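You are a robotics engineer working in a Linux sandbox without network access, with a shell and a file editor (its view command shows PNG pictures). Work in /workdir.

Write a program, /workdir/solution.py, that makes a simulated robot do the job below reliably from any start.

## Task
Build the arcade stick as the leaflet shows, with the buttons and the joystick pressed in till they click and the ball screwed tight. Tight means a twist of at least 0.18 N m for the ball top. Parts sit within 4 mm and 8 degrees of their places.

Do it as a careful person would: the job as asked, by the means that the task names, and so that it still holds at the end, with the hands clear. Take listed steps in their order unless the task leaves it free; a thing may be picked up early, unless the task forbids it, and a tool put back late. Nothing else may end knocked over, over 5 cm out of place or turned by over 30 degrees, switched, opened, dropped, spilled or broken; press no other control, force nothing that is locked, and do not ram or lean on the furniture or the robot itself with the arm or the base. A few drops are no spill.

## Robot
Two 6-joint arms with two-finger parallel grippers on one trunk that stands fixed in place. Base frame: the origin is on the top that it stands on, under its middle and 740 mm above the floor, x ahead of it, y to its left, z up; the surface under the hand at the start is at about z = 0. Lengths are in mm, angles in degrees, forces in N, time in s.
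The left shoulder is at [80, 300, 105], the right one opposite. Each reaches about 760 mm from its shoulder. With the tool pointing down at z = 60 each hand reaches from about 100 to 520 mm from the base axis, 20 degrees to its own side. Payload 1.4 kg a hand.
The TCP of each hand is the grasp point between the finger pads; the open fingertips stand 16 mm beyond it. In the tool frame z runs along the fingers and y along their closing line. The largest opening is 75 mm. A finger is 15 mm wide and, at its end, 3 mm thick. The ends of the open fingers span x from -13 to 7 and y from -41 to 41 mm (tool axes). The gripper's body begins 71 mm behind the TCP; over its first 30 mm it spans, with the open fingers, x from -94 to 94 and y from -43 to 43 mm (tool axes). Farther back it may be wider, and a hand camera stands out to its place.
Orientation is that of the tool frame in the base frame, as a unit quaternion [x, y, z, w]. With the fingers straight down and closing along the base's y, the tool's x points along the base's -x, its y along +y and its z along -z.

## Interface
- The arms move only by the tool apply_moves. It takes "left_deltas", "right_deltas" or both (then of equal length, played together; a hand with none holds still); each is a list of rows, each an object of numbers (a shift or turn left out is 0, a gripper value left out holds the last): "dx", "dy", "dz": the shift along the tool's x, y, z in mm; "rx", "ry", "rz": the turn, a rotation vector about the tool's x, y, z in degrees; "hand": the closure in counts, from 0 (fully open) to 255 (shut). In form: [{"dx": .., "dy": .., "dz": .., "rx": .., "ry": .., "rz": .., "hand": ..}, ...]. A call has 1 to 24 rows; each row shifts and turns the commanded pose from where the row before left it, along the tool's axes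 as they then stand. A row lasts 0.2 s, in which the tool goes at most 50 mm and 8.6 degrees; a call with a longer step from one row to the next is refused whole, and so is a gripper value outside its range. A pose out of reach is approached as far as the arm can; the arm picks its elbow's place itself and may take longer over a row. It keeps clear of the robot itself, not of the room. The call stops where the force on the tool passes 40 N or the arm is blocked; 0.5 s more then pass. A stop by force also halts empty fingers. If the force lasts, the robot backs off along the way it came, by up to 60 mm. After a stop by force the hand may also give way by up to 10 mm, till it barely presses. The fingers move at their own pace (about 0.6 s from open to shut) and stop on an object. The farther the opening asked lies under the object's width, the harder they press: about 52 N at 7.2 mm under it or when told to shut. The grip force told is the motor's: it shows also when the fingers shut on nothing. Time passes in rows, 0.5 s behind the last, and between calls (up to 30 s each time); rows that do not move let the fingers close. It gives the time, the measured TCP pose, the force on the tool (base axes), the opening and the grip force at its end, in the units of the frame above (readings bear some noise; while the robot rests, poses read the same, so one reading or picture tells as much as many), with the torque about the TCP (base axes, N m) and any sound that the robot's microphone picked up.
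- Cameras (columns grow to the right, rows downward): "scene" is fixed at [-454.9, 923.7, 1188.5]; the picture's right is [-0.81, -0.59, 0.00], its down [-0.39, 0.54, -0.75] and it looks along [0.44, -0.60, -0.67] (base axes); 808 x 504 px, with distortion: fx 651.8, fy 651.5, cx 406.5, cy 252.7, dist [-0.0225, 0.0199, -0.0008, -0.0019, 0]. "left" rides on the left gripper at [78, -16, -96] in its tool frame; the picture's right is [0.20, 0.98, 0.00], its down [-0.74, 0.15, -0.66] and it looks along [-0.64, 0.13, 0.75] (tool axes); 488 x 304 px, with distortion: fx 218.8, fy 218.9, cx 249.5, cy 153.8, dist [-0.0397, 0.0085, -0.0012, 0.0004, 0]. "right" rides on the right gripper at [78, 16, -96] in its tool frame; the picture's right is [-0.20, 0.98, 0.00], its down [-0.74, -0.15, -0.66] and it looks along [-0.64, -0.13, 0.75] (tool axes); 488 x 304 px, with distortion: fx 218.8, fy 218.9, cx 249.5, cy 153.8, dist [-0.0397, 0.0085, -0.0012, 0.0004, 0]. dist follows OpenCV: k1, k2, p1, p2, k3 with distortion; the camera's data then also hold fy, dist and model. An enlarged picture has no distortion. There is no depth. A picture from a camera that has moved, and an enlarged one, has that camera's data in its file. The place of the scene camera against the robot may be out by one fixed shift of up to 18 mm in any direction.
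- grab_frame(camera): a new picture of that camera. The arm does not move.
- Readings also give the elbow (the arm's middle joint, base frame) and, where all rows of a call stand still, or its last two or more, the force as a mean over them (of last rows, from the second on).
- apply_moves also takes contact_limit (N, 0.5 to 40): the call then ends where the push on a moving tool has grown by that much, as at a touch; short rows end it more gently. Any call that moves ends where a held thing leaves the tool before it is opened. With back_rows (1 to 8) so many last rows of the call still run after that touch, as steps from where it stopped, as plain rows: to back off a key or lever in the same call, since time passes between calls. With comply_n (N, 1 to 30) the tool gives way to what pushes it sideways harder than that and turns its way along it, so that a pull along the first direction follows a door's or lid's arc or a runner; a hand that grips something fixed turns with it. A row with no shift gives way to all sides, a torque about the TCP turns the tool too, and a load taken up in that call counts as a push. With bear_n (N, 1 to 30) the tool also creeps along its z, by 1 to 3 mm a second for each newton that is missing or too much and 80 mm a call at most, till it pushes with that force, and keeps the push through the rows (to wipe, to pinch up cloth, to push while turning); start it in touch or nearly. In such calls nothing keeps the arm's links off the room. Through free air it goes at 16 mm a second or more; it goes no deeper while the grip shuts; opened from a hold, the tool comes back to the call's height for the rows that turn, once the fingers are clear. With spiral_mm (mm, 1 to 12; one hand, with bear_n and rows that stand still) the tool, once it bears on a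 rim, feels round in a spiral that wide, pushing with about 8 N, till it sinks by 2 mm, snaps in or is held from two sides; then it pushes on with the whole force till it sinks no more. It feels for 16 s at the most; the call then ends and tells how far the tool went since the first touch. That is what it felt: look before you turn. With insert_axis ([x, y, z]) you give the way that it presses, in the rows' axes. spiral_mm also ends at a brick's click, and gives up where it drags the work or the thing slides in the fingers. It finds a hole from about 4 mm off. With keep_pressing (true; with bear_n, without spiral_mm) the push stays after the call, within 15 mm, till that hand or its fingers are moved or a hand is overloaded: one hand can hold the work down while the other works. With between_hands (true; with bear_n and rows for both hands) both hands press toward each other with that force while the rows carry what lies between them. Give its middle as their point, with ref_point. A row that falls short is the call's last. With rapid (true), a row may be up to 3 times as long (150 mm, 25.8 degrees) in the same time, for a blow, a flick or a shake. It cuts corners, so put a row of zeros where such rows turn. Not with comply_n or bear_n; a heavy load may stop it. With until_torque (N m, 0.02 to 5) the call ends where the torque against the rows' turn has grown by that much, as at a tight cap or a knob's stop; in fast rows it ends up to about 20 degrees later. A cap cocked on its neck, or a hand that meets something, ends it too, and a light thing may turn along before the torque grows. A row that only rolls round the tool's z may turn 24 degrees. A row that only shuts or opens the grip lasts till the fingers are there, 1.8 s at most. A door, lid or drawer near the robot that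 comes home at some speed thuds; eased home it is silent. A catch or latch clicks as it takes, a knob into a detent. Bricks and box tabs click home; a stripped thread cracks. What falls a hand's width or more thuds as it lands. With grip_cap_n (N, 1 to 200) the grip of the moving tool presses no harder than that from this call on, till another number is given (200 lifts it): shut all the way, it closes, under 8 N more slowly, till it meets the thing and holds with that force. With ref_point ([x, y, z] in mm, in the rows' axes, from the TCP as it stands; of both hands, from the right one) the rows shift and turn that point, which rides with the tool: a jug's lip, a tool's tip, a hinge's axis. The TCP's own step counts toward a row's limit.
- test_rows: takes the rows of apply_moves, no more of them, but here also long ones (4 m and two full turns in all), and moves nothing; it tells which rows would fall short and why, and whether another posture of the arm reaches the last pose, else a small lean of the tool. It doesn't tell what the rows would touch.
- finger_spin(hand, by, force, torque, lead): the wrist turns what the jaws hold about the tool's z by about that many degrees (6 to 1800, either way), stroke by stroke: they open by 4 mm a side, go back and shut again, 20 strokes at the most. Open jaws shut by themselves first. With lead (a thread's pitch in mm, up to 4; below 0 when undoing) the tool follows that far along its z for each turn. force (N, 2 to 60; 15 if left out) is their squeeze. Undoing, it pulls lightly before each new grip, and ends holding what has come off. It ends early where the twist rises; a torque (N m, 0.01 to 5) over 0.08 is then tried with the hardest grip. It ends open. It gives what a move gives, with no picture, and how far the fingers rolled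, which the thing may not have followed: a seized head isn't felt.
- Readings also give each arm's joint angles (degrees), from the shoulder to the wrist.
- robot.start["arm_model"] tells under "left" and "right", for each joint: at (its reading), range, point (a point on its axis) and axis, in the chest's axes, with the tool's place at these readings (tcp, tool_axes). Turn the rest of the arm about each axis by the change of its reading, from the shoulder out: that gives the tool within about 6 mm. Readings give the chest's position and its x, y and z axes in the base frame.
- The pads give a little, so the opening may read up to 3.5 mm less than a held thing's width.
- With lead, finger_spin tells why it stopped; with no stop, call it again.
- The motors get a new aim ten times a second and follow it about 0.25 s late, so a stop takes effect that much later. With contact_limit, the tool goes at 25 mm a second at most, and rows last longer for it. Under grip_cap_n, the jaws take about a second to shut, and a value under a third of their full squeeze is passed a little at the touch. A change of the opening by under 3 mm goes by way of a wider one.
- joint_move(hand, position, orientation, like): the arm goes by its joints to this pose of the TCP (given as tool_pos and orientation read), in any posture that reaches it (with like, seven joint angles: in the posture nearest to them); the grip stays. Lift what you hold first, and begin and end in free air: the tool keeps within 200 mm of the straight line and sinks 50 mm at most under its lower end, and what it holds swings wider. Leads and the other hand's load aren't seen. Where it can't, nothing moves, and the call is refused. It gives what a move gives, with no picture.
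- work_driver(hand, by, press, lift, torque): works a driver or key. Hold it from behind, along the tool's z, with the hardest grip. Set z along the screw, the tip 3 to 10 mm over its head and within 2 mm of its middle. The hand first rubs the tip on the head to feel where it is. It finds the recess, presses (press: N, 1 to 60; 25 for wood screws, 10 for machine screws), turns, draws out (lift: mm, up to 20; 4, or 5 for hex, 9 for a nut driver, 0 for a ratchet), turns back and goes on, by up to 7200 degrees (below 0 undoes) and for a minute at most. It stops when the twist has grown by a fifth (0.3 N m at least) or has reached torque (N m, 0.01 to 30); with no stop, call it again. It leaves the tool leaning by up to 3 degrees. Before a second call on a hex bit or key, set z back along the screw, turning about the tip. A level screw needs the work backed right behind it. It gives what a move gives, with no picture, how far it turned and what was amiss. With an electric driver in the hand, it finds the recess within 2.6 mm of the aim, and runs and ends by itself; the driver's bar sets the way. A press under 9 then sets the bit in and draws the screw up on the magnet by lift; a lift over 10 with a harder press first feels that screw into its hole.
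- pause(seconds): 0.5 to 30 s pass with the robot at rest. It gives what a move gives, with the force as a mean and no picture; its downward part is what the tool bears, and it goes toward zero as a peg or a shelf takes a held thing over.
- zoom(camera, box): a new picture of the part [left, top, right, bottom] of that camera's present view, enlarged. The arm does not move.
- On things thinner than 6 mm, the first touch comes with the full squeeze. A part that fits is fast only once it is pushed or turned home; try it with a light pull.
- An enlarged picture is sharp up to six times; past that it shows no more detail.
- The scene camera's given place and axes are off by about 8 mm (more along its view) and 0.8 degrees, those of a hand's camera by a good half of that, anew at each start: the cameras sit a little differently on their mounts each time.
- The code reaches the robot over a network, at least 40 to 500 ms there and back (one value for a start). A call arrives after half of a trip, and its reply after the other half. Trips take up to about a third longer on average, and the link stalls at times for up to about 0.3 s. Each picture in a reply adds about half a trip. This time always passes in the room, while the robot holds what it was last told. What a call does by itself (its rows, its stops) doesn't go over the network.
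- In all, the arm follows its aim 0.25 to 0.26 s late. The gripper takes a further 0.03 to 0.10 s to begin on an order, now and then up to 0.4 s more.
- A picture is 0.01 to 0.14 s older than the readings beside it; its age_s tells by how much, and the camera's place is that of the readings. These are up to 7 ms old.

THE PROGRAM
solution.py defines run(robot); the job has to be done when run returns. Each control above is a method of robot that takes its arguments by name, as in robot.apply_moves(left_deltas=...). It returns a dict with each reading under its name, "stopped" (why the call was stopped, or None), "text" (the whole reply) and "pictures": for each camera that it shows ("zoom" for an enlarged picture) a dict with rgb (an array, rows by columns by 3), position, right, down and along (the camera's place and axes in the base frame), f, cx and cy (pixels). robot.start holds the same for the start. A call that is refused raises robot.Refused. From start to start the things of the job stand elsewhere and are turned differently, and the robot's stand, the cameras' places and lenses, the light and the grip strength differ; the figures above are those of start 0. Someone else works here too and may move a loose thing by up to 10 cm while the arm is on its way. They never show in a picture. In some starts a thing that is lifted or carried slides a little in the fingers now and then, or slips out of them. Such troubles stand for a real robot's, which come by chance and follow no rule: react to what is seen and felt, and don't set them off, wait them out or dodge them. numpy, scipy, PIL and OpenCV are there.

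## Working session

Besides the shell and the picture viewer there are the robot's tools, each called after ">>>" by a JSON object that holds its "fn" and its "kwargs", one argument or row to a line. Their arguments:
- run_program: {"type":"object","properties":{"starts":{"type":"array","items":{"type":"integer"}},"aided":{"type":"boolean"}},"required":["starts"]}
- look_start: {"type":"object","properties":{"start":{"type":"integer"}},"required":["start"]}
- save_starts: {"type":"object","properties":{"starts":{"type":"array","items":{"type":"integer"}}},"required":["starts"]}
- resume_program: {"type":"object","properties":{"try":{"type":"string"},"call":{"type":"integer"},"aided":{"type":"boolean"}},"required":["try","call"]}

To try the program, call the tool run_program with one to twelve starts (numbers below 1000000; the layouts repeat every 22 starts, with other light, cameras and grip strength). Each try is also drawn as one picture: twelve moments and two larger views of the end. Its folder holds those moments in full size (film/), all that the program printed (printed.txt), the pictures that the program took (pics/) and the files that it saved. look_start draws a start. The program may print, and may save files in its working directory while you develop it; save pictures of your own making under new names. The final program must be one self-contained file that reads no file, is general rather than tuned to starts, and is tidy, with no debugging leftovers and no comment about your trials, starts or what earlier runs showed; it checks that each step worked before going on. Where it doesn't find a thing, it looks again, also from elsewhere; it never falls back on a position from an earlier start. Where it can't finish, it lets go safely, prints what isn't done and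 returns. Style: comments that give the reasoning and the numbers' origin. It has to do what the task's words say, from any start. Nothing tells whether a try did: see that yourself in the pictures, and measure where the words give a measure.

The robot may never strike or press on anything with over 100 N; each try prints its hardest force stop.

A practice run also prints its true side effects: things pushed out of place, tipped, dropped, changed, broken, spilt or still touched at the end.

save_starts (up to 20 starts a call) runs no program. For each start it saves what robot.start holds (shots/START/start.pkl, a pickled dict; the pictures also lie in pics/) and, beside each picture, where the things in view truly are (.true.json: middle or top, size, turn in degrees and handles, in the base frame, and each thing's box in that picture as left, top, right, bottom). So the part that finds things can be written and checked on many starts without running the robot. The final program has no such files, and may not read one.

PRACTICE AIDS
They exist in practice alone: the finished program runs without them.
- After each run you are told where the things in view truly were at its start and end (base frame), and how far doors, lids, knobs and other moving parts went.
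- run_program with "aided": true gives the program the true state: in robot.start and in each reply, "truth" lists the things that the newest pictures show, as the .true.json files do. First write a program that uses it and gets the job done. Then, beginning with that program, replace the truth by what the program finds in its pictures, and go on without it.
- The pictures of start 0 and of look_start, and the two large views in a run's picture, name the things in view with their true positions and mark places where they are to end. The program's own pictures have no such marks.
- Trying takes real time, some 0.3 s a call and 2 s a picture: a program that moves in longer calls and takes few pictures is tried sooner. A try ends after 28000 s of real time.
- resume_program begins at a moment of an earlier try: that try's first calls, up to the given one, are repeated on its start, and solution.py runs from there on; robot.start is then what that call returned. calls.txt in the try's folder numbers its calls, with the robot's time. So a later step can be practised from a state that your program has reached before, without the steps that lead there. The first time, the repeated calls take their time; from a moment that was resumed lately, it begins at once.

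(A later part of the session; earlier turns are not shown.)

View /workdir/tmp/a.png

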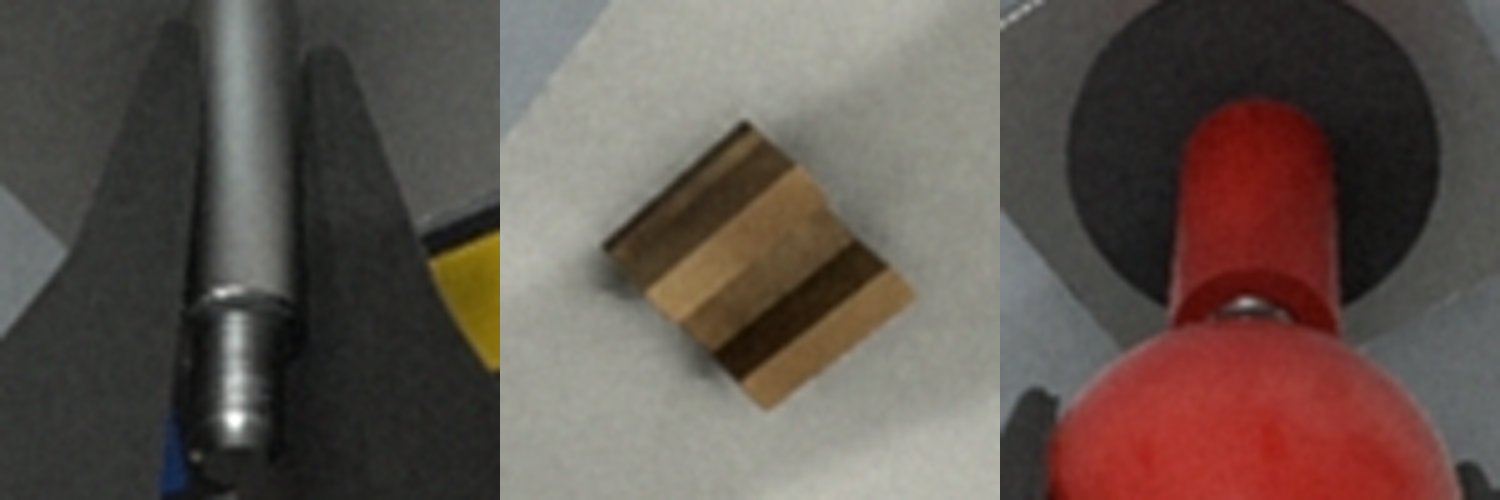

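View /workdir/tmp/ref.png

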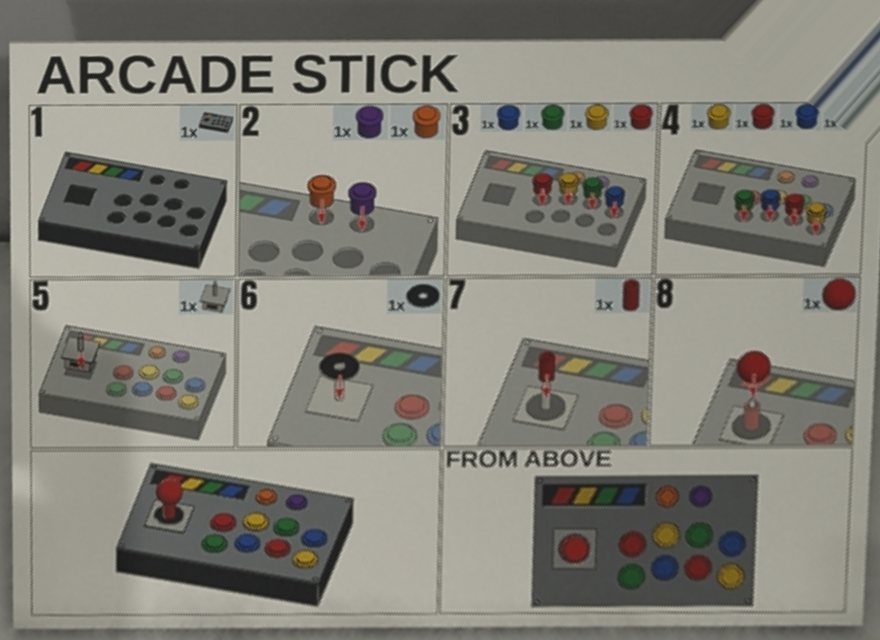

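```bash
cd /workdir; wc -l src/* dev/*; cat src/a_base.py src/b_arm.py
```

```text
  109 src/a_base.py
  298 src/b_arm.py
  189 src/c_vision.py
  117 src/d_models.py
  185 src/e_find.py
  152 src/f_clear.py
   48 src/g_bench.py
  222 src/h_job.py
   81 src/z_dev.py
    8 dev/build.py
   27 dev/e1.py
   18 dev/e2.py
   38 dev/e3.py
   32 dev/e4.py
    9 dev/fake.py
   71 dev/kin0.py
   22 dev/lib.py
   61 dev/m1.py
   15 dev/m2.py
   49 dev/replay.py
   91 dev/vis0.py
 1842 total
"""Builds the arcade stick that the leaflet shows.

Lengths are in mm, forces in N and angles in radians unless a comment says otherwise.
A pose is a 4 x 4 matrix.  A part's frame has its origin in the middle of its foot; the
case's frame has it in the middle of the top plate, x along the long side.
"""
import itertools
from collections import namedtuple
from dataclasses import dataclass

import cv2
import numpy as np
from scipy.optimize import least_squares
from scipy.spatial.transform import Rotation

DEGREE = np.pi / 180
UP = np.array([0.0, 0.0, 1.0])


class Setback(Exception):
    """A step did not work out; the job can go on after a new look."""


# ---------------------------------------------------------------- geometry

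def turn(vector):
    vector = np.array(vector, float)
    return Rotation.from_rotvec(vector.reshape(-1, 3)).as_matrix().reshape(vector.shape + (3,))


def turn_vector(matrix):
    return Rotation.from_matrix(matrix.reshape(-1, 3, 3)).as_rotvec().reshape(matrix.shape[:-1])


def pose(rotation, position):
    rotation, position = np.asarray(rotation, float), np.asarray(position, float)
    result = np.zeros(np.broadcast_shapes(rotation.shape[:-2], position.shape[:-1]) + (4, 4))
    result[..., :3, :3], result[..., :3, 3], result[..., 3, 3] = rotation, position, 1
    return result


def inverse(frame):
    return np.linalg.inv(frame)


def shift(x=0.0, y=0.0, z=0.0):
    return pose(np.eye(3), (x, y, z))


def upright(x, y, z=0.0, yaw=0.0):
    return pose(turn(yaw * UP), (x, y, z))


def twist(step):
    """The pose for a shift and a rotation vector."""
    return pose(turn(step[..., 3:6]), step[..., :3])


def untwist(frame):
    return np.concatenate([frame[..., :3, 3], turn_vector(frame[..., :3, :3])], -1)


def carry(frame, points):
    return np.asarray(points, float) @ np.swapaxes(frame[..., :3, :3], -1, -2) + frame[..., None, :3, 3]


def place_of(frame):
    return frame[..., :3, 3]


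def yaw_of(frame):
    return np.arctan2(frame[..., 1, 0], frame[..., 0, 0])


def tilt_of(frame):
    return np.arccos(np.clip(frame[..., 2, 2], -1, 1))


def length(vector):
    return np.linalg.norm(vector, axis=-1)


def unit(vector):
    return vector / np.maximum(length(vector), 1e-9)[..., None]


def wrap(angle, period=2 * np.pi):
    return (angle + period / 2) % period - period / 2


def hand_turn(yaw, pitch):
    """Fingers down, the camera looking along `yaw`, the tips swung that way by `pitch`."""
    swing = turn(np.multiply.outer(pitch, [0, -1, 0]))
    return turn(np.multiply.outer(yaw, UP)) @ swing @ np.diag([-1.0, 1.0, -1.0])


def ring(radius, z=0.0, count=48):
    angle = np.arange(count) * 2 * np.pi / count
    return np.column_stack([radius * np.cos(angle), radius * np.sin(angle), np.full(count, z)])


def drum(radius, low, high):
    return np.vstack([ring(radius, low), ring(radius, high)])


def block(xs, ys, zs):
    return np.array(list(itertools.product(xs, ys, zs)), float)


# ---------------------------------------------------------------- the arm

# Measured on this kind of arm: the motors' stiffness (N m/rad) and how far the aim
# has to lead a joint before its friction lets go.
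STIFFNESS = np.array([80.0, 80.0, 80.0, 10.0, 10.0, 10.0])
FRICTION = np.array([0.35, 1.0, 0.8, 0.55, 0.55, 0.55]) * DEGREE
# The joints' true angles differ from their readings by an offset, a sag under the
# arm's weight (per N m) and play in the gears.  These are the usual values and their
# spread; the calibration finds the present ones.
USUAL_ERRORS = np.array([[0, 0, 0, 0, 0, 0],
                         [0, 0.06, 0.12, 0.4, 0.7, 0],
                         [0.1, 0.05, 0.05, 0.08, 0.08, 0.15]]) * DEGREE
ERROR_SPREAD = np.array([[2.5, 2.5, 2.5, 2.5, 2.5, 2.5],
                         [0.001, 0.05, 0.06, 0.25, 0.25, 0.001],
                         [0.06, 0.04, 0.04, 0.06, 0.06, 0.15]]) * DEGREE
# The arm's foot may also stand off its place and lean (three shifts, three turns).
USUAL_FOOT = np.array([0, 0, 0, 0, -0.8 * DEGREE, 0])
FOOT_SPREAD = np.array([10, 4, 3, 0.5 * DEGREE, 0.5 * DEGREE, 1e-4])
# Rough masses (kg) of the links behind joints 2 to 6, only for the shape of the sag.
LINK_MASSES = np.array([1.3, 1.0, 0.45, 0.4, 0.7])
# An aim beyond a joint's range is clipped and so lost track of; friction lead and
# the controller's scatter need this much room.
LIMIT_ROOM = 2.5 * DEGREE
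FULL_OPENING = 75.0


class Arm:
    """One arm, steered joint by joint.

    The robot only takes steps of a commanded pose and never tells that pose, so it is
    set once by joint_move and from then on kept here as the joint angles `aim`.
    """

    def __init__(self, robot, side):
        self.robot, self.side = robot, side
        model = robot.start["arm_model"][side]
        chest = np.array(robot.start["chest position"], float)
        self.used = [i for i, (low, high) in enumerate(model["range"]) if low < high]
        self.at = np.radians(model["at"])[self.used]
        self.limits = np.radians(model["range"])[self.used].T
        self.points = np.array(model["point"])[self.used] + chest
        self.axes = unit(np.array(model["axis"])[self.used])
        rotation = Rotation.from_matrix(np.transpose(model["tool_axes"])).as_matrix()
        self.tool_at = pose(rotation, model["tcp"] + chest)
        self.screws = np.zeros((6, 4, 4))
        self.screws[:, :3, :3] = np.cross(np.eye(3), self.axes[:, None])
        self.screws[:, :3, 3] = np.cross(self.points, self.axes)
        self.base = self.points[0]
        self.errors, self.foot = USUAL_ERRORS.copy(), np.eye(4)
        self.given_mount = inverse(self.tool_at) @ camera_pose(robot.start["pictures"][side])
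        self.mount = self.given_mount
        self.aim = None
        self.bias = np.zeros(6)   # the part of aim minus reading that is not friction
        self.way = np.zeros(6)    # -1 to 1: on which side of its play each gear stands
        self.q = self.at
        self.read(robot.start)

    # ---- kinematics; all of it also works on stacks of postures

    def links(self, q):
        """How each link has moved from the model's posture."""
        angle = (q - self.at)[..., None, None]
        steps = np.eye(4) + np.sin(angle) * self.screws + (1 - np.cos(angle)) * (self.screws @ self.screws)
        for i in range(1, 6):
            steps[..., i, :, :] = steps[..., i - 1, :, :] @ steps[..., i, :, :]
        return steps

    def nominal(self, q):
        return self.links(q)[..., 5, :, :] @ self.tool_at

    def chain(self, q):
        """The tool's pose and each joint's axis and point."""
        links = self.links(q)
        axes = np.einsum("...ij,...j->...i", links[..., :3, :3], self.axes)
        points = np.einsum("...ij,...j->...i", links[..., :3, :3], self.points) + place_of(links)
        return links[..., 5, :, :] @ self.tool_at, axes, points

    def jacobian(self, q):
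        tool, axes, points = self.chain(q)
        columns = np.concatenate([np.cross(axes, place_of(tool)[..., None, :] - points), axes], -1)
        return tool, np.swapaxes(columns, -1, -2)

    def moments(self, q):
        """The weight's moment about each joint, in N m."""
        tool, axes, points = self.chain(q)
        hand = carry(tool, [[-38, 0, -110]])
        centres = np.concatenate([(points[..., 1:3, :] + points[..., 2:4, :]) / 2, points[..., 4:, :], hand], -2)
        levers = centres[..., None, :, :] - points[..., :, None, :]
        borne = np.triu(np.ones((6, 5)), -1) * LINK_MASSES * 9.81e-3
        return (np.cross(np.einsum("...jmk,jm->...jk", levers, borne), -UP) * axes).sum(-1)

    def bend(self, q, way=0.0, errors=None):
        """True minus read joint angles."""
        offset, sag, play = self.errors if errors is None else errors
        return offset + sag * self.moments(q) - play * way

    def tool_for(self, q, way=0.0):
        return self.foot @ self.nominal(q + self.bend(q, way))

    def true_chain(self, q, way=0.0):
        tool, axes, points = self.chain(q + self.bend(q, way))
        return self.foot @ tool, axes @ self.foot[:3, :3].T, carry(self.foot, points)

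    @property
    def tool(self):
        return self.tool_for(self.q, self.way)

    def solve(self, targets):
        """Joint readings that truly put the tool at these poses, and whether they exist."""
        targets = inverse(self.foot) @ targets
        wrist = carry(targets, [[-44, 0, -166]])[..., 0, :] - self.base
        heading = np.arctan2(wrist[..., 1], wrist[..., 0])
        q = np.zeros(heading.shape + (6,)) + np.array([0, 15, 90, 60, 90, 0]) * DEGREE
        q[..., 0] = heading
        q[..., 5] = wrap(heading - np.arctan2(-targets[..., 0, 1], targets[..., 1, 1]))
        weight = np.array([1, 1, 1, 200, 200, 200])   # a radian counts as the hand's length
        for _ in range(16):
            tool, jacobian = self.jacobian(q)
            miss = weight * self.difference(tool, targets)
            jacobian = jacobian * weight[:, None]
            across = np.swapaxes(jacobian, -1, -2)
            step = np.linalg.solve(across @ jacobian + 9 * np.eye(6), across @ miss[..., None])[..., 0]
            q = q + step / np.maximum(1, np.abs(step).max(-1, keepdims=True) / 0.4)
        q = q - self.bend(q - self.bend(q))
        return q, (length(miss) < 0.1) & (self.range_left(q) > 0)

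    @staticmethod
    def difference(start, end):
        rotation = end[..., :3, :3] @ np.swapaxes(start[..., :3, :3], -1, -2)
        return np.concatenate([place_of(end) - place_of(start), turn_vector(rotation)], -1)

    def range_left(self, q):
        room = np.minimum(q - self.limits[0], self.limits[1] - q).min(-1) - LIMIT_ROOM
        return np.minimum(room, q[..., 2] - 15 * DEGREE)   # a straight elbow cannot be steered

    # ---- readings

    def read(self, reply):
        def value(name):
            return np.array(reply[self.side + "_" + name], float)

        # The angles are told to 0.1 degree (0.7 mm at the tool), the tool's place to
        # 0.1 mm: weigh each by its rounding.
        q = np.radians(value("joint angles")[self.used])
        told = pose(Rotation.from_quat(value("orientation")).as_matrix(), value("tool_pos"))
        tool, jacobian = self.jacobian(q)
        weight = np.array([1, 1, 1, 80, 80, 80]) / 0.05
        system = np.vstack([jacobian * weight[:, None], np.eye(6) / (0.03 * DEGREE)])
        q = q + np.linalg.lstsq(system, np.r_[weight * self.difference(tool, told), np.zeros(6)], rcond=None)[0]
        self.way = np.clip(self.way + (q - self.q) / (0.2 * DEGREE), -1, 1)
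        self.q = q
        self.opening = float(value("opening"))
        self.force = value("mean force" if self.side + "_mean force" in reply else "force")
        self.reply = reply
        return reply

    # ---- motion

    def aim_at(self, aim):
        """Sets the commanded pose outright."""
        aim = np.clip(aim, self.limits[0] + DEGREE / 2, self.limits[1] - DEGREE / 2)
        target = self.nominal(aim)
        self.aim = None
        reply = self.read(self.robot.joint_move(
            hand=self.side, position=place_of(target).tolist(),
            orientation=Rotation.from_matrix(target[:3, :3]).as_quat().tolist()))
        if reply["stopped"]:
            raise Setback(f"the {self.side} arm was stopped: {reply['stopped']}")
        self.aim = aim

    def anchor(self):
        """Makes the commanded pose known again, without moving the arm."""
        if self.aim is None:
            self.aim_at(self.q + self.bias)

    def send(self, aims, opening=None, **options):
        """Plays these aims, a row each (more where a step is too long for one)."""
        path = [self.aim]
        for aim in np.clip(aims, self.limits[0] + DEGREE / 2, self.limits[1] - DEGREE / 2):
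            for count in itertools.count(1):
                part = np.linspace(path[-1], aim, count + 1)
                steps = self.steps(part)
                if length(steps[:, :3]).max() < 49 and length(steps[:, 3:]).max() < 8.5 * DEGREE:
                    break
            path += list(part[1:])
        rows = [dict(zip(("dx", "dy", "dz", "rx", "ry", "rz"), np.r_[step[:3], np.degrees(step[3:])].tolist()))
                for step in self.steps(np.array(path)).round(9)]
        if opening is not None:
            rows[0]["hand"] = int(round(255 * (1 - np.clip(opening / FULL_OPENING, 0, 1))))
        self.sounds = ""
        for first in range(0, len(rows), 24):
            reply = self.read(self.robot.apply_moves(**{self.side + "_deltas": rows[first:first + 24]}, **options))
            self.sounds += reply["text"].lower()
            if reply["stopped"]:
                self.aim = None
                raise Setback(f"the {self.side} arm was stopped: {reply['stopped']}")
        self.aim = path[-1]

    def steps(self, path):
        tools = self.nominal(path)
        return untwist(inverse(tools[:-1]) @ tools[1:])

    def follow(self, postures, pace=30.0, opening=None, wait=0):
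        """Goes through these postures at `pace` mm a row, leading each joint by its friction."""
        self.anchor()
        path = np.vstack([self.q, postures])
        steps = self.steps(path)
        # 4.5 mm count as a degree, so that turns of the hand take their time too.
        spans = np.maximum.reduce([length(steps[:, :3]), length(steps[:, 3:]) * 260,
                                   np.abs(np.diff(path, axis=0)).max(1) * 200])
        along = np.r_[0, np.cumsum(spans + 1e-6)]
        count = int(np.ceil(along[-1] / pace)) + (2 if along[-1] > 8 else 0)
        speed = np.minimum(np.minimum(np.arange(count) + 1.0, count - np.arange(count) - 0.5), 2.0)
        marks = np.r_[0, np.cumsum(speed)] / speed.sum() * along[-1]
        path = np.column_stack([np.interp(marks, along, joint) for joint in path.T])
        lead, aims = self.aim - self.q - self.bias, []
        for before, after in zip(path, path[1:]):
            lead = np.where(np.abs(after - before) > 0.03 * DEGREE, np.sign(after - before) * FRICTION, lead)
            aims.append(after + self.bias + lead)
        self.send([self.aim] * wait + aims + aims[-1:], opening)
        # The aim scatters by about 1 mm from call to call, so the bias is learnt slowly.
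        moved = np.abs(path[-1] - path[max(0, count - 2)]) > 0.4 * DEGREE
        self.bias += np.where(moved, 0.3 * np.clip(path[-1] - self.q, -DEGREE, DEGREE), 0)
        self.bias = np.clip(self.bias, -1.2 * DEGREE, 1.2 * DEGREE)

    def line(self, target, start=None):
        """Postures along the straight way to a pose of the tool, or None."""
        start = self.tool if start is None else start
        step = self.difference(start, target)
        share = np.linspace(0, 1, int(max(length(step[:3]), 200 * length(step[3:])) / 12) + 2)[1:, None]
        q, found = self.solve(pose(turn(share * step[3:]) @ start[:3, :3], place_of(start) + share * step[:3]))
        return q if found[-1] and found.mean() > 0.6 else None

    def go(self, target, pace=14.0, opening=None, wait=0):
        postures = self.line(target)
        if postures is None:
            raise Setback(f"the {self.side} arm cannot reach {place_of(target).round()}")
        self.follow(postures, pace, opening, wait)

    def fingers(self, opening, rows=3, **options):
        self.anchor()
        self.send([self.aim] * rows, opening, **options)

    def nudge(self, step, learn=True):
        """Turns some joints by a little, while the others rest inside their friction.

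        Rows scatter by about 1 mm; joint_move repeats to a third of that.
        """
        side = np.sign(step)
        self.aim_at(self.q + step + self.bias + side * FRICTION)
        self.read(self.robot.pause(seconds=0.5))   # the wrist creeps for that long
        if learn:
            seen = np.clip(self.aim - self.q - side * FRICTION, -1.5 * DEGREE, 1.5 * DEGREE)
            self.bias = np.where(side != 0, seen, self.bias)

    def levers(self, point):
        """Where a point that rides with the tool is, and how each joint moves it (a row each)."""
        tool, axes, points = self.true_chain(self.q, self.way)
        here = carry(tool, [point])[0]
        return here, np.cross(axes, here - points)

    def sink(self, point, depth, learn=False):
        """Lowers a point of the tool by the shoulder alone, which moves it nearly straight down."""
        self.nudge(np.eye(6)[1] * -depth / self.levers(point)[1][1, 2], learn)

    def trim(self, point, goal, above=0.0, across=0.45, yaw=None, tries=5):
        """Holds a point of the tool so high above `goal` that sinking brings it there.

        The two wrist joints do it, at the cost of a quarter degree of tilt for each mm:
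        they are the ones that can make small steps.
        """
        for _ in range(tries):
            here, levers = self.levers(point)
            step = np.zeros(6)
            if yaw is not None:
                step[5] = wrap(np.arctan2(-self.tool[0, 1], self.tool[1, 1]) - yaw)
                step[5] *= abs(step[5]) > 0.25 * DEGREE
            step[[1, 3, 4]] = np.linalg.solve(levers[[1, 3, 4]].T, goal - here - levers[5] * step[5])
            step[1] += above / levers[1, 2]
            effect = length(levers * step[:, None])
            step[:5] *= (effect > [0, 1.4, 0, across, across, 0])[:5]
            if not step.any():
                return
            if max(effect[3], effect[4]) > 4:
                miss = np.r_[goal + above * UP - here, 0, 0, 0]
                step = np.linalg.lstsq(self.jacobian(self.q)[1], miss, rcond=None)[0]
                step *= np.abs(step) > 0.1 * DEGREE
            self.nudge(step)

    def press(self, point, force, rows=6):
        """Pushes straight down at a point that already touches, the force growing evenly.

        Each joint is led by just the torque that the force needs, so the soft wrist doesn't swerve.
        """
        lead = self.levers(point)[1] @ (-force * UP) / 1000 / STIFFNESS
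        lead[1] += FRICTION[1]
        goal = self.q + self.bias + lead
        self.send(list(np.linspace(self.aim, goal, rows + 1)[1:]) + [goal])
```

```bash
cd /workdir; cat src/c_vision.py src/d_models.py
```

```text
# ---------------------------------------------------------------- pictures and edge fitting

def camera_pose(picture):
    axes = np.column_stack([picture["right"], picture["down"], picture["along"]])
    return pose(Rotation.from_matrix(axes).as_matrix(), picture["position"])


def sample(image, pixels):
    pixels = np.asarray(pixels, np.float32)
    grid = pixels.reshape(len(pixels), -1, 2)
    values = cv2.remap(image, grid[..., 0], grid[..., 1], cv2.INTER_LINEAR, borderMode=cv2.BORDER_REPLICATE)
    return values.reshape(pixels.shape[:-1] + image.shape[2:])


class View:
    """A picture of a hand's camera, with the posture that it was taken in."""

    def __init__(self, picture, arm):
        self.arm, self.q, self.way, self.opening = arm, arm.q, arm.way, arm.opening
        image = cv2.GaussianBlur(np.asarray(picture["rgb"], np.float32), (0, 0), 0.7)
        # The brightest greys (table, paper or case) give the white point and the level.
        least = image[::3, ::3].reshape(-1, 3)
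        order = np.argsort(least.min(1))
        white = least[order[int(0.75 * len(order)):int(0.95 * len(order))]].mean(0)
        self.image = image / np.maximum(white, 1)
        self.size = np.array(image.shape[1::-1])
        self.focal = np.array([picture["f"], picture.get("fy", picture["f"])])
        self.centre = np.array([picture["cx"], picture["cy"]])
        self.distortion = np.array(picture.get("dist", np.zeros(5)), float)
        self.locate()

    def locate(self):
        self.tool = self.arm.tool_for(self.q, self.way)
        self.camera = self.tool @ self.arm.mount
        self.eye = place_of(self.camera)

    def depth(self, points):
        return (points - self.eye) @ self.camera[:3, 2]

    def pixels(self, points):
        local = (np.asarray(points, float) - self.eye) @ self.camera[:3, :3]
        x, y = np.moveaxis(local[..., :2] / np.maximum(local[..., 2:], 1), -1, 0)
        k1, k2, p1, p2 = self.distortion[:4]
        r2 = np.minimum(x * x + y * y, 3)   # the lens model holds only within the picture
        gain = 1 + k1 * r2 + k2 * r2 * r2
        cross = 2 * np.clip(x * y, -2, 2)
        bent = [x * gain + p1 * cross + p2 * (r2 + 2 * np.minimum(x * x, 3)),
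                y * gain + p2 * cross + p1 * (r2 + 2 * np.minimum(y * y, 3))]
        return np.stack(bent, -1) * self.focal + self.centre

    def on_plane(self, pixels, z):
        flat = (np.reshape(pixels, (-1, 1, 2)) - self.centre) / self.focal
        flat = cv2.undistortPoints(flat, np.eye(3), self.distortion).reshape(-1, 2)
        rays = np.column_stack([flat, np.ones(len(flat))]) @ self.camera[:3, :3].T
        return self.eye + rays * ((z - self.eye[2]) / np.minimum(rays[:, 2:], -1e-3))

    def within(self, pixels, border=3):
        return ((pixels > border) & (pixels < self.size - 1 - border)).all(-1)

    def hull(self, points):
        """The corners of a convex body's outline: their numbers, pixels and the sides' normals."""
        pixels = self.pixels(points)
        numbers = cv2.convexHull(pixels.astype(np.float32), returnPoints=False)[:, 0]
        corners = pixels[numbers]
        sides = np.roll(corners, -1, 0) - corners
        return numbers, corners, unit(sides[:, ::-1] * [1, -1])

    def cover(self, bodies=(), margin=3):
        """A mask of what the hand, and these convex bodies, hide."""
        mask = np.zeros(self.size[::-1], np.uint8)
        for body in [carry(self.tool, piece.points) for piece in hand_pieces(self.opening)] + list(bodies):
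            if (self.depth(body) > 5).all():
                cv2.fillConvexPoly(mask, np.clip(self.hull(body)[1], -9999, 9999).round().astype(np.int32), 1)
        return cv2.dilate(mask, np.ones((2 * margin + 1,) * 2, np.uint8))

    def shows(self, points, mask):
        pixels = self.pixels(points)
        return self.within(pixels) & (self.depth(points) > 20) & (sample(mask, pixels) == 0)


# A convex piece of a model.  `tint` is the direction in RGB in which its inside differs
# from what lies around it: None where it only hides other pieces, EITHER for bare metal
# that may look lighter or darker.  A `solid` piece hides the outlines that run inside
# its own.  `wall` is the depth of a hole's wall.
Piece = namedtuple("Piece", "points tint solid wall", defaults=(True, 0.0))
DARK = -np.ones(3) / 3
EITHER = np.ones(3) / 3
Fit = namedtuple("Fit", "pose information support count")


def hand_pieces(opening):
    """The fingers and the gripper's body in the tool's frame, as measured from the side."""
    pieces = [Piece(block((-94, 7), (-70, 70), (-70, -90)), None)]
    for side in (-1, 1):
        def cut(z, back, thick):
            inner = side * opening / 2
            front = 6.5 if z > 0 else 7.0
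            return [(front, inner, z), (front, inner + side * thick, z), (back, inner, z), (back, inner + side, z)]

        tip, bend, waist = cut(16, -6.1, 2.7), cut(-11.8, -27.4, 7.2), cut(-30, -39.9, 14.8)
        root = cut(-52, -80, 25) + cut(-70, -94, 25)
        pieces += [Piece(np.array(tip + bend), DARK), Piece(np.array(bend + waist), DARK),
                   Piece(np.array(waist + root), None)]
    return pieces


def trace(view, frame, pieces, mask):
    """Points on the visible outlines of a model, with normals, tints and weights."""
    hulls = [view.hull(carry(frame, piece.points)) for piece in pieces]
    found = []
    for piece, (numbers, corners, normals) in zip(pieces, hulls):
        if piece.tint is None or not view.within(corners, -40).any():
            continue
        sides = length(np.roll(corners, -1, 0) - corners)
        along = np.r_[0, np.cumsum(sides)]
        count = int(np.clip(along[-1] / 3, 12, 140))
        marks = (np.arange(count) + 0.5) * along[-1] / count
        side = np.searchsorted(along, marks) - 1
        share = ((marks - along[side]) / sides[side])[:, None]
        points = piece.points[numbers[side]] * (1 - share) + piece.points[np.roll(numbers, -1)[side]] * share
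        normals, weights = normals[side], np.ones(count)
        pixels = view.pixels(carry(frame, points))
        if piece.wall:
            # On the far side the wall shows, so the dark begins lower and less sharply.
            far = ((view.pixels(carry(frame, points - piece.wall * UP)) - pixels) * normals).sum(1) < 0
            points[far, 2] -= piece.wall
            weights[far] = 0.25
        keep = view.shows(carry(frame, points), mask)
        for other, (_, other_corners, other_normals) in zip(pieces, hulls):
            if other.solid and other is not piece:
                keep &= ((pixels @ other_normals.T) - (other_corners * other_normals).sum(1)).max(1) > 0.7
        found.append(np.column_stack([points, normals, np.tile(piece.tint, (count, 1)), weights,
                                      np.full(count, piece.tint is EITHER)])[keep])
    found = np.vstack(found + [np.zeros((0, 10))])
    return found[:, :3], found[:, 3:5], found[:, 5:8], found[:, 8], found[:, 9] > 0


def find_edges(view, pixels, normals, tints, either, reach):
    """How far along each normal the nearest strong edge lies, and how strong it is."""
    offsets = np.arange(-reach - 1, reach + 1.01, 0.5)
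    profiles = np.einsum("nkc,nc->nk", sample(view.image, pixels[:, None] + normals[:, None] * offsets[:, None]), tints)
    slopes = profiles[:, :-2] - profiles[:, 2:]
    slopes[either] = np.abs(slopes[either])
    before, middle, after = slopes[:, :-2], slopes[:, 1:-1], slopes[:, 2:]
    scores = middle * (middle >= before) * (middle >= after) * np.exp(-0.5 * (offsets[2:-2] / reach) ** 2)
    best = np.arange(len(pixels)), scores.argmax(1)
    bow = np.minimum(before[best] - 2 * middle[best] + after[best], -1e-9)
    between = np.clip(0.5 * (before[best] - after[best]) / bow, -0.5, 0.5)
    return offsets[2:-2][best[1]] + 0.5 * between, np.where(scores[best] > 0, middle[best], 0)


def fit(view, frame, pieces, spread, reach, pivot=None, mask=None):
    """Moves a model from `frame` till its outlines lie on the picture's edges.

    `spread` tells how far it may be off (three shifts, three turns, in the axes of the
    pose `pivot`), `reach` how many pixels to search at first.  The result's support is
    the share of the outline that found an edge.
    """
    pivot = frame if pivot is None else pivot
    mask = view.cover() if mask is None else mask
    local = inverse(pivot) @ frame
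    # The seventh unknown is how much blur and gamma thicken all shapes, in pixels.
    prior = np.diag(1 / np.r_[spread, 0.15] ** 2)
    state = np.zeros(7)
    while True:
        frame = pivot @ twist(state) @ local
        points, normals, tints, weights, either = trace(view, frame, pieces, mask)
        if len(points) < 8:
            return Fit(frame, prior[:6, :6], 0.0, 0)
        pixels = view.pixels(carry(frame, points))
        offsets, strength = find_edges(view, pixels, normals, tints, either, reach)
        edges = pixels + normals * offsets[:, None]
        strong = strength > 0.012   # about three times the grain of a picture
        for _ in range(4):
            nudges = np.vstack([np.zeros(6), np.diag([0.05] * 3 + [2e-4] * 3)])
            moved = view.pixels(carry(pivot @ twist(state[:6] + nudges) @ local, points))
            gaps = ((edges - moved) * normals).sum(-1) - state[6]
            slopes = np.column_stack([(gaps[0] - gaps[1:]).T / nudges.sum(0), np.ones(len(points))])
            # Neighbouring points err together, so each counts as good to half a pixel only.
            trust = weights * strong / (0.25 + (gaps[0] * 2.5 / reach) ** 2)
            information = slopes.T @ (slopes * trust[:, None]) + prior
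            state = state + np.linalg.solve(information, slopes.T @ (trust * gaps[0]) - prior @ state)
        if reach <= 2:
            good = strong & (np.abs(gaps[0]) < 0.9)
            return Fit(pivot @ twist(state) @ local, inverse(inverse(information)[:6, :6]),
                       weights[good].sum() / weights.sum(), int(good.sum()))
        reach = max(2.0, reach * 0.6)


# ---------------------------------------------------------------- the parts and the case

# The plastics' colours against white (RGB), and their hues in degrees.
COLOURS = {"red": (0.76, 0.22, 0.19), "orange": (0.95, 0.50, 0.17), "yellow": (0.87, 0.71, 0.14),
           "green": (0.22, 0.55, 0.29), "blue": (0.21, 0.39, 0.79), "purple": (0.44, 0.27, 0.67)}
HUES = {"red": 3, "orange": 25, "yellow": 47, "green": 132, "blue": 221, "purple": 265}

# Sizes as measured in enlarged pictures of the parts.
CASE_HEIGHT, CASE_HALF = 52.0, np.array([140.0, 88.0])
FLANGE_AT = 22.0        # a button's flange rests on the plate this far above its foot
PLATE_AT = 27.5         # likewise the joystick's mounting plate
PLATE_TOP, SHOULDER_AT, SHAFT_TOP = 29.0, 62.0, 73.0
STAND_HEIGHT = 14.0     # the washer lies on a stand
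SLEEVE_HEIGHT = 31.0
BALL_RADIUS, BALL_MIDDLE = 17.5, 14.5

# `pieces` model the outline; `radius` and `height` bound the part; `rest` is the height
# of its foot where it lies loose.  The fingers close on `width`, at `grip` above the foot,
# and their tips reach `below` lower than that.
@dataclass(eq=False)
class Kind:
    name: str
    colour: str
    pieces: list
    radius: float
    height: float
    rest: float
    width: float
    grip: float
    below: float


def chroma(colour):
    """The direction in RGB in which a colour differs from every grey, so shadows don't show."""
    rgb = np.array(COLOURS[colour])
    return unit(rgb - rgb.mean()) * 0.7


def button(colour, body):
    tint = chroma(colour)
    pieces = [Piece(np.vstack([ring(body - 1.5), drum(body, 1.8, FLANGE_AT)]), tint),
              Piece(np.vstack([drum(body + 1.95, FLANGE_AT, 24.8), ring(body + 1.1, 25.7)]), tint),
              Piece(np.vstack([drum(body - 2.75, 25, 28), ring(body - 3.8, 29.2), ring(5, 29.8)]), tint)]
    return Kind(colour + " button", colour, pieces, body + 2, 30.0, 0.0, 2 * body + 3.9, 23.5, 9.0)


def ball_points():
    heights = BALL_RADIUS * np.sin(np.linspace(-np.arcsin(BALL_MIDDLE / BALL_RADIUS), 1.5, 22))
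    return np.vstack([ring(np.sqrt(BALL_RADIUS ** 2 - z * z), BALL_MIDDLE + z) for z in heights])


BUTTONS = {colour: button(colour, 11.8 if colour in ("orange", "purple") else 14.8) for colour in COLOURS}
BUTTON_KINDS = list(BUTTONS.values())
JOYSTICK = Kind("joystick", None,
                [Piece(block((-27, 27), (-27, 27), (PLATE_AT, PLATE_TOP)), EITHER, False),
                 Piece(drum(4.5, PLATE_TOP, SHOULDER_AT), EITHER),
                 Piece(np.vstack([drum(3, SHOULDER_AT, SHAFT_TOP - 1), ring(2, SHAFT_TOP)]), EITHER)],
                38.0, SHAFT_TOP, 0.0, 9.0, 50.0, 12.0)
WASHER = Kind("dust washer", None, [Piece(drum(20, 0, 2), DARK)], 20.0, 2.0, STAND_HEIGHT, 40.0, 1.0, 4.0)
SLEEVE = Kind("shaft sleeve", "red", [Piece(drum(8, 0, SLEEVE_HEIGHT), chroma("red"))],
              8.0, SLEEVE_HEIGHT, 0.0, 16.0, 23.0, 9.0)
BALL = Kind("ball top", "red", [Piece(ball_points(), chroma("red"))],
            BALL_RADIUS, 32.0, 0.0, 2 * BALL_RADIUS, BALL_MIDDLE, 8.0)

# The leaflet's steps 2 to 8: which part goes where, with its foot in the case's frame.
Seat = namedtuple("Seat", "kind place")
STICK_X, STICK_Y = -89.0, -10.0
BUTTON_SEATS = [Seat(BUTTONS[colour], (x, y, -FLANGE_AT)) for colour, x, y in (
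    ("orange", 26, 60), ("purple", 68, 60),
    ("red", -16, -4), ("yellow", 26, 8), ("green", 68, 8), ("blue", 110, -4),
    ("green", -16, -48), ("blue", 26, -36), ("red", 68, -36), ("yellow", 110, -48))]
STICK_SEAT, WASHER_SEAT, SLEEVE_SEAT, BALL_SEAT = (
    Seat(kind, (STICK_X, STICK_Y, z - PLATE_AT))
    for kind, z in ((JOYSTICK, 0), (WASHER, PLATE_TOP), (SLEEVE, PLATE_TOP + 2), (BALL, SHOULDER_AT)))
SEATS = BUTTON_SEATS + [STICK_SEAT, WASHER_SEAT, SLEEVE_SEAT, BALL_SEAT]


def placed(pieces, frame):
    return [piece._replace(points=carry(frame, piece.points)) for piece in pieces]


def hole_piece(seat):
    if seat is STICK_SEAT:
        outline = block((-22.55, 22.55), (-22.55, 22.55), (0,))
    else:
        outline = ring(seat.kind.radius - 1.75)
    return Piece(outline + (*seat.place[:2], 0), DARK, False, 3.0)


def label_pieces():
    """The dark strip on the case with its four coloured patches."""
    pieces = [Piece(block((-131, -1), (47, 77.2), (0,)), DARK, False)]
    for x, colour in ((-105.6, "red"), (-78.2, "yellow"), (-50.9, "green"), (-23.6, "blue")):
        corners = block((-9.9, 9.9), (-10.5, 10.5), (0,))
        corners[:, 0] += 0.495 * corners[:, 1]
        pieces.append(Piece(corners + (x, 62.1, 0), unit(np.array(COLOURS[colour])) * 0.6, False))
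    return pieces


def case_pieces(filled):
    """What shows on top of the case when the first `filled` seats hold their parts."""
    pieces = label_pieces()
    for number, seat in enumerate(SEATS):
        if number >= filled:
            pieces += [hole_piece(seat)] if number <= len(BUTTON_SEATS) else []
        elif number < len(BUTTON_SEATS):
            pieces += placed(seat.kind.pieces[1:], shift(*seat.place))
        else:
            pieces += [piece._replace(solid=piece.solid and seat is not WASHER_SEAT)
                       for piece in placed(seat.kind.pieces, shift(*seat.place))]
    return pieces


def case_body(case):
    return carry(case, block((-CASE_HALF[0], CASE_HALF[0]), (-CASE_HALF[1], CASE_HALF[1]), (-CASE_HEIGHT, 0)))
```

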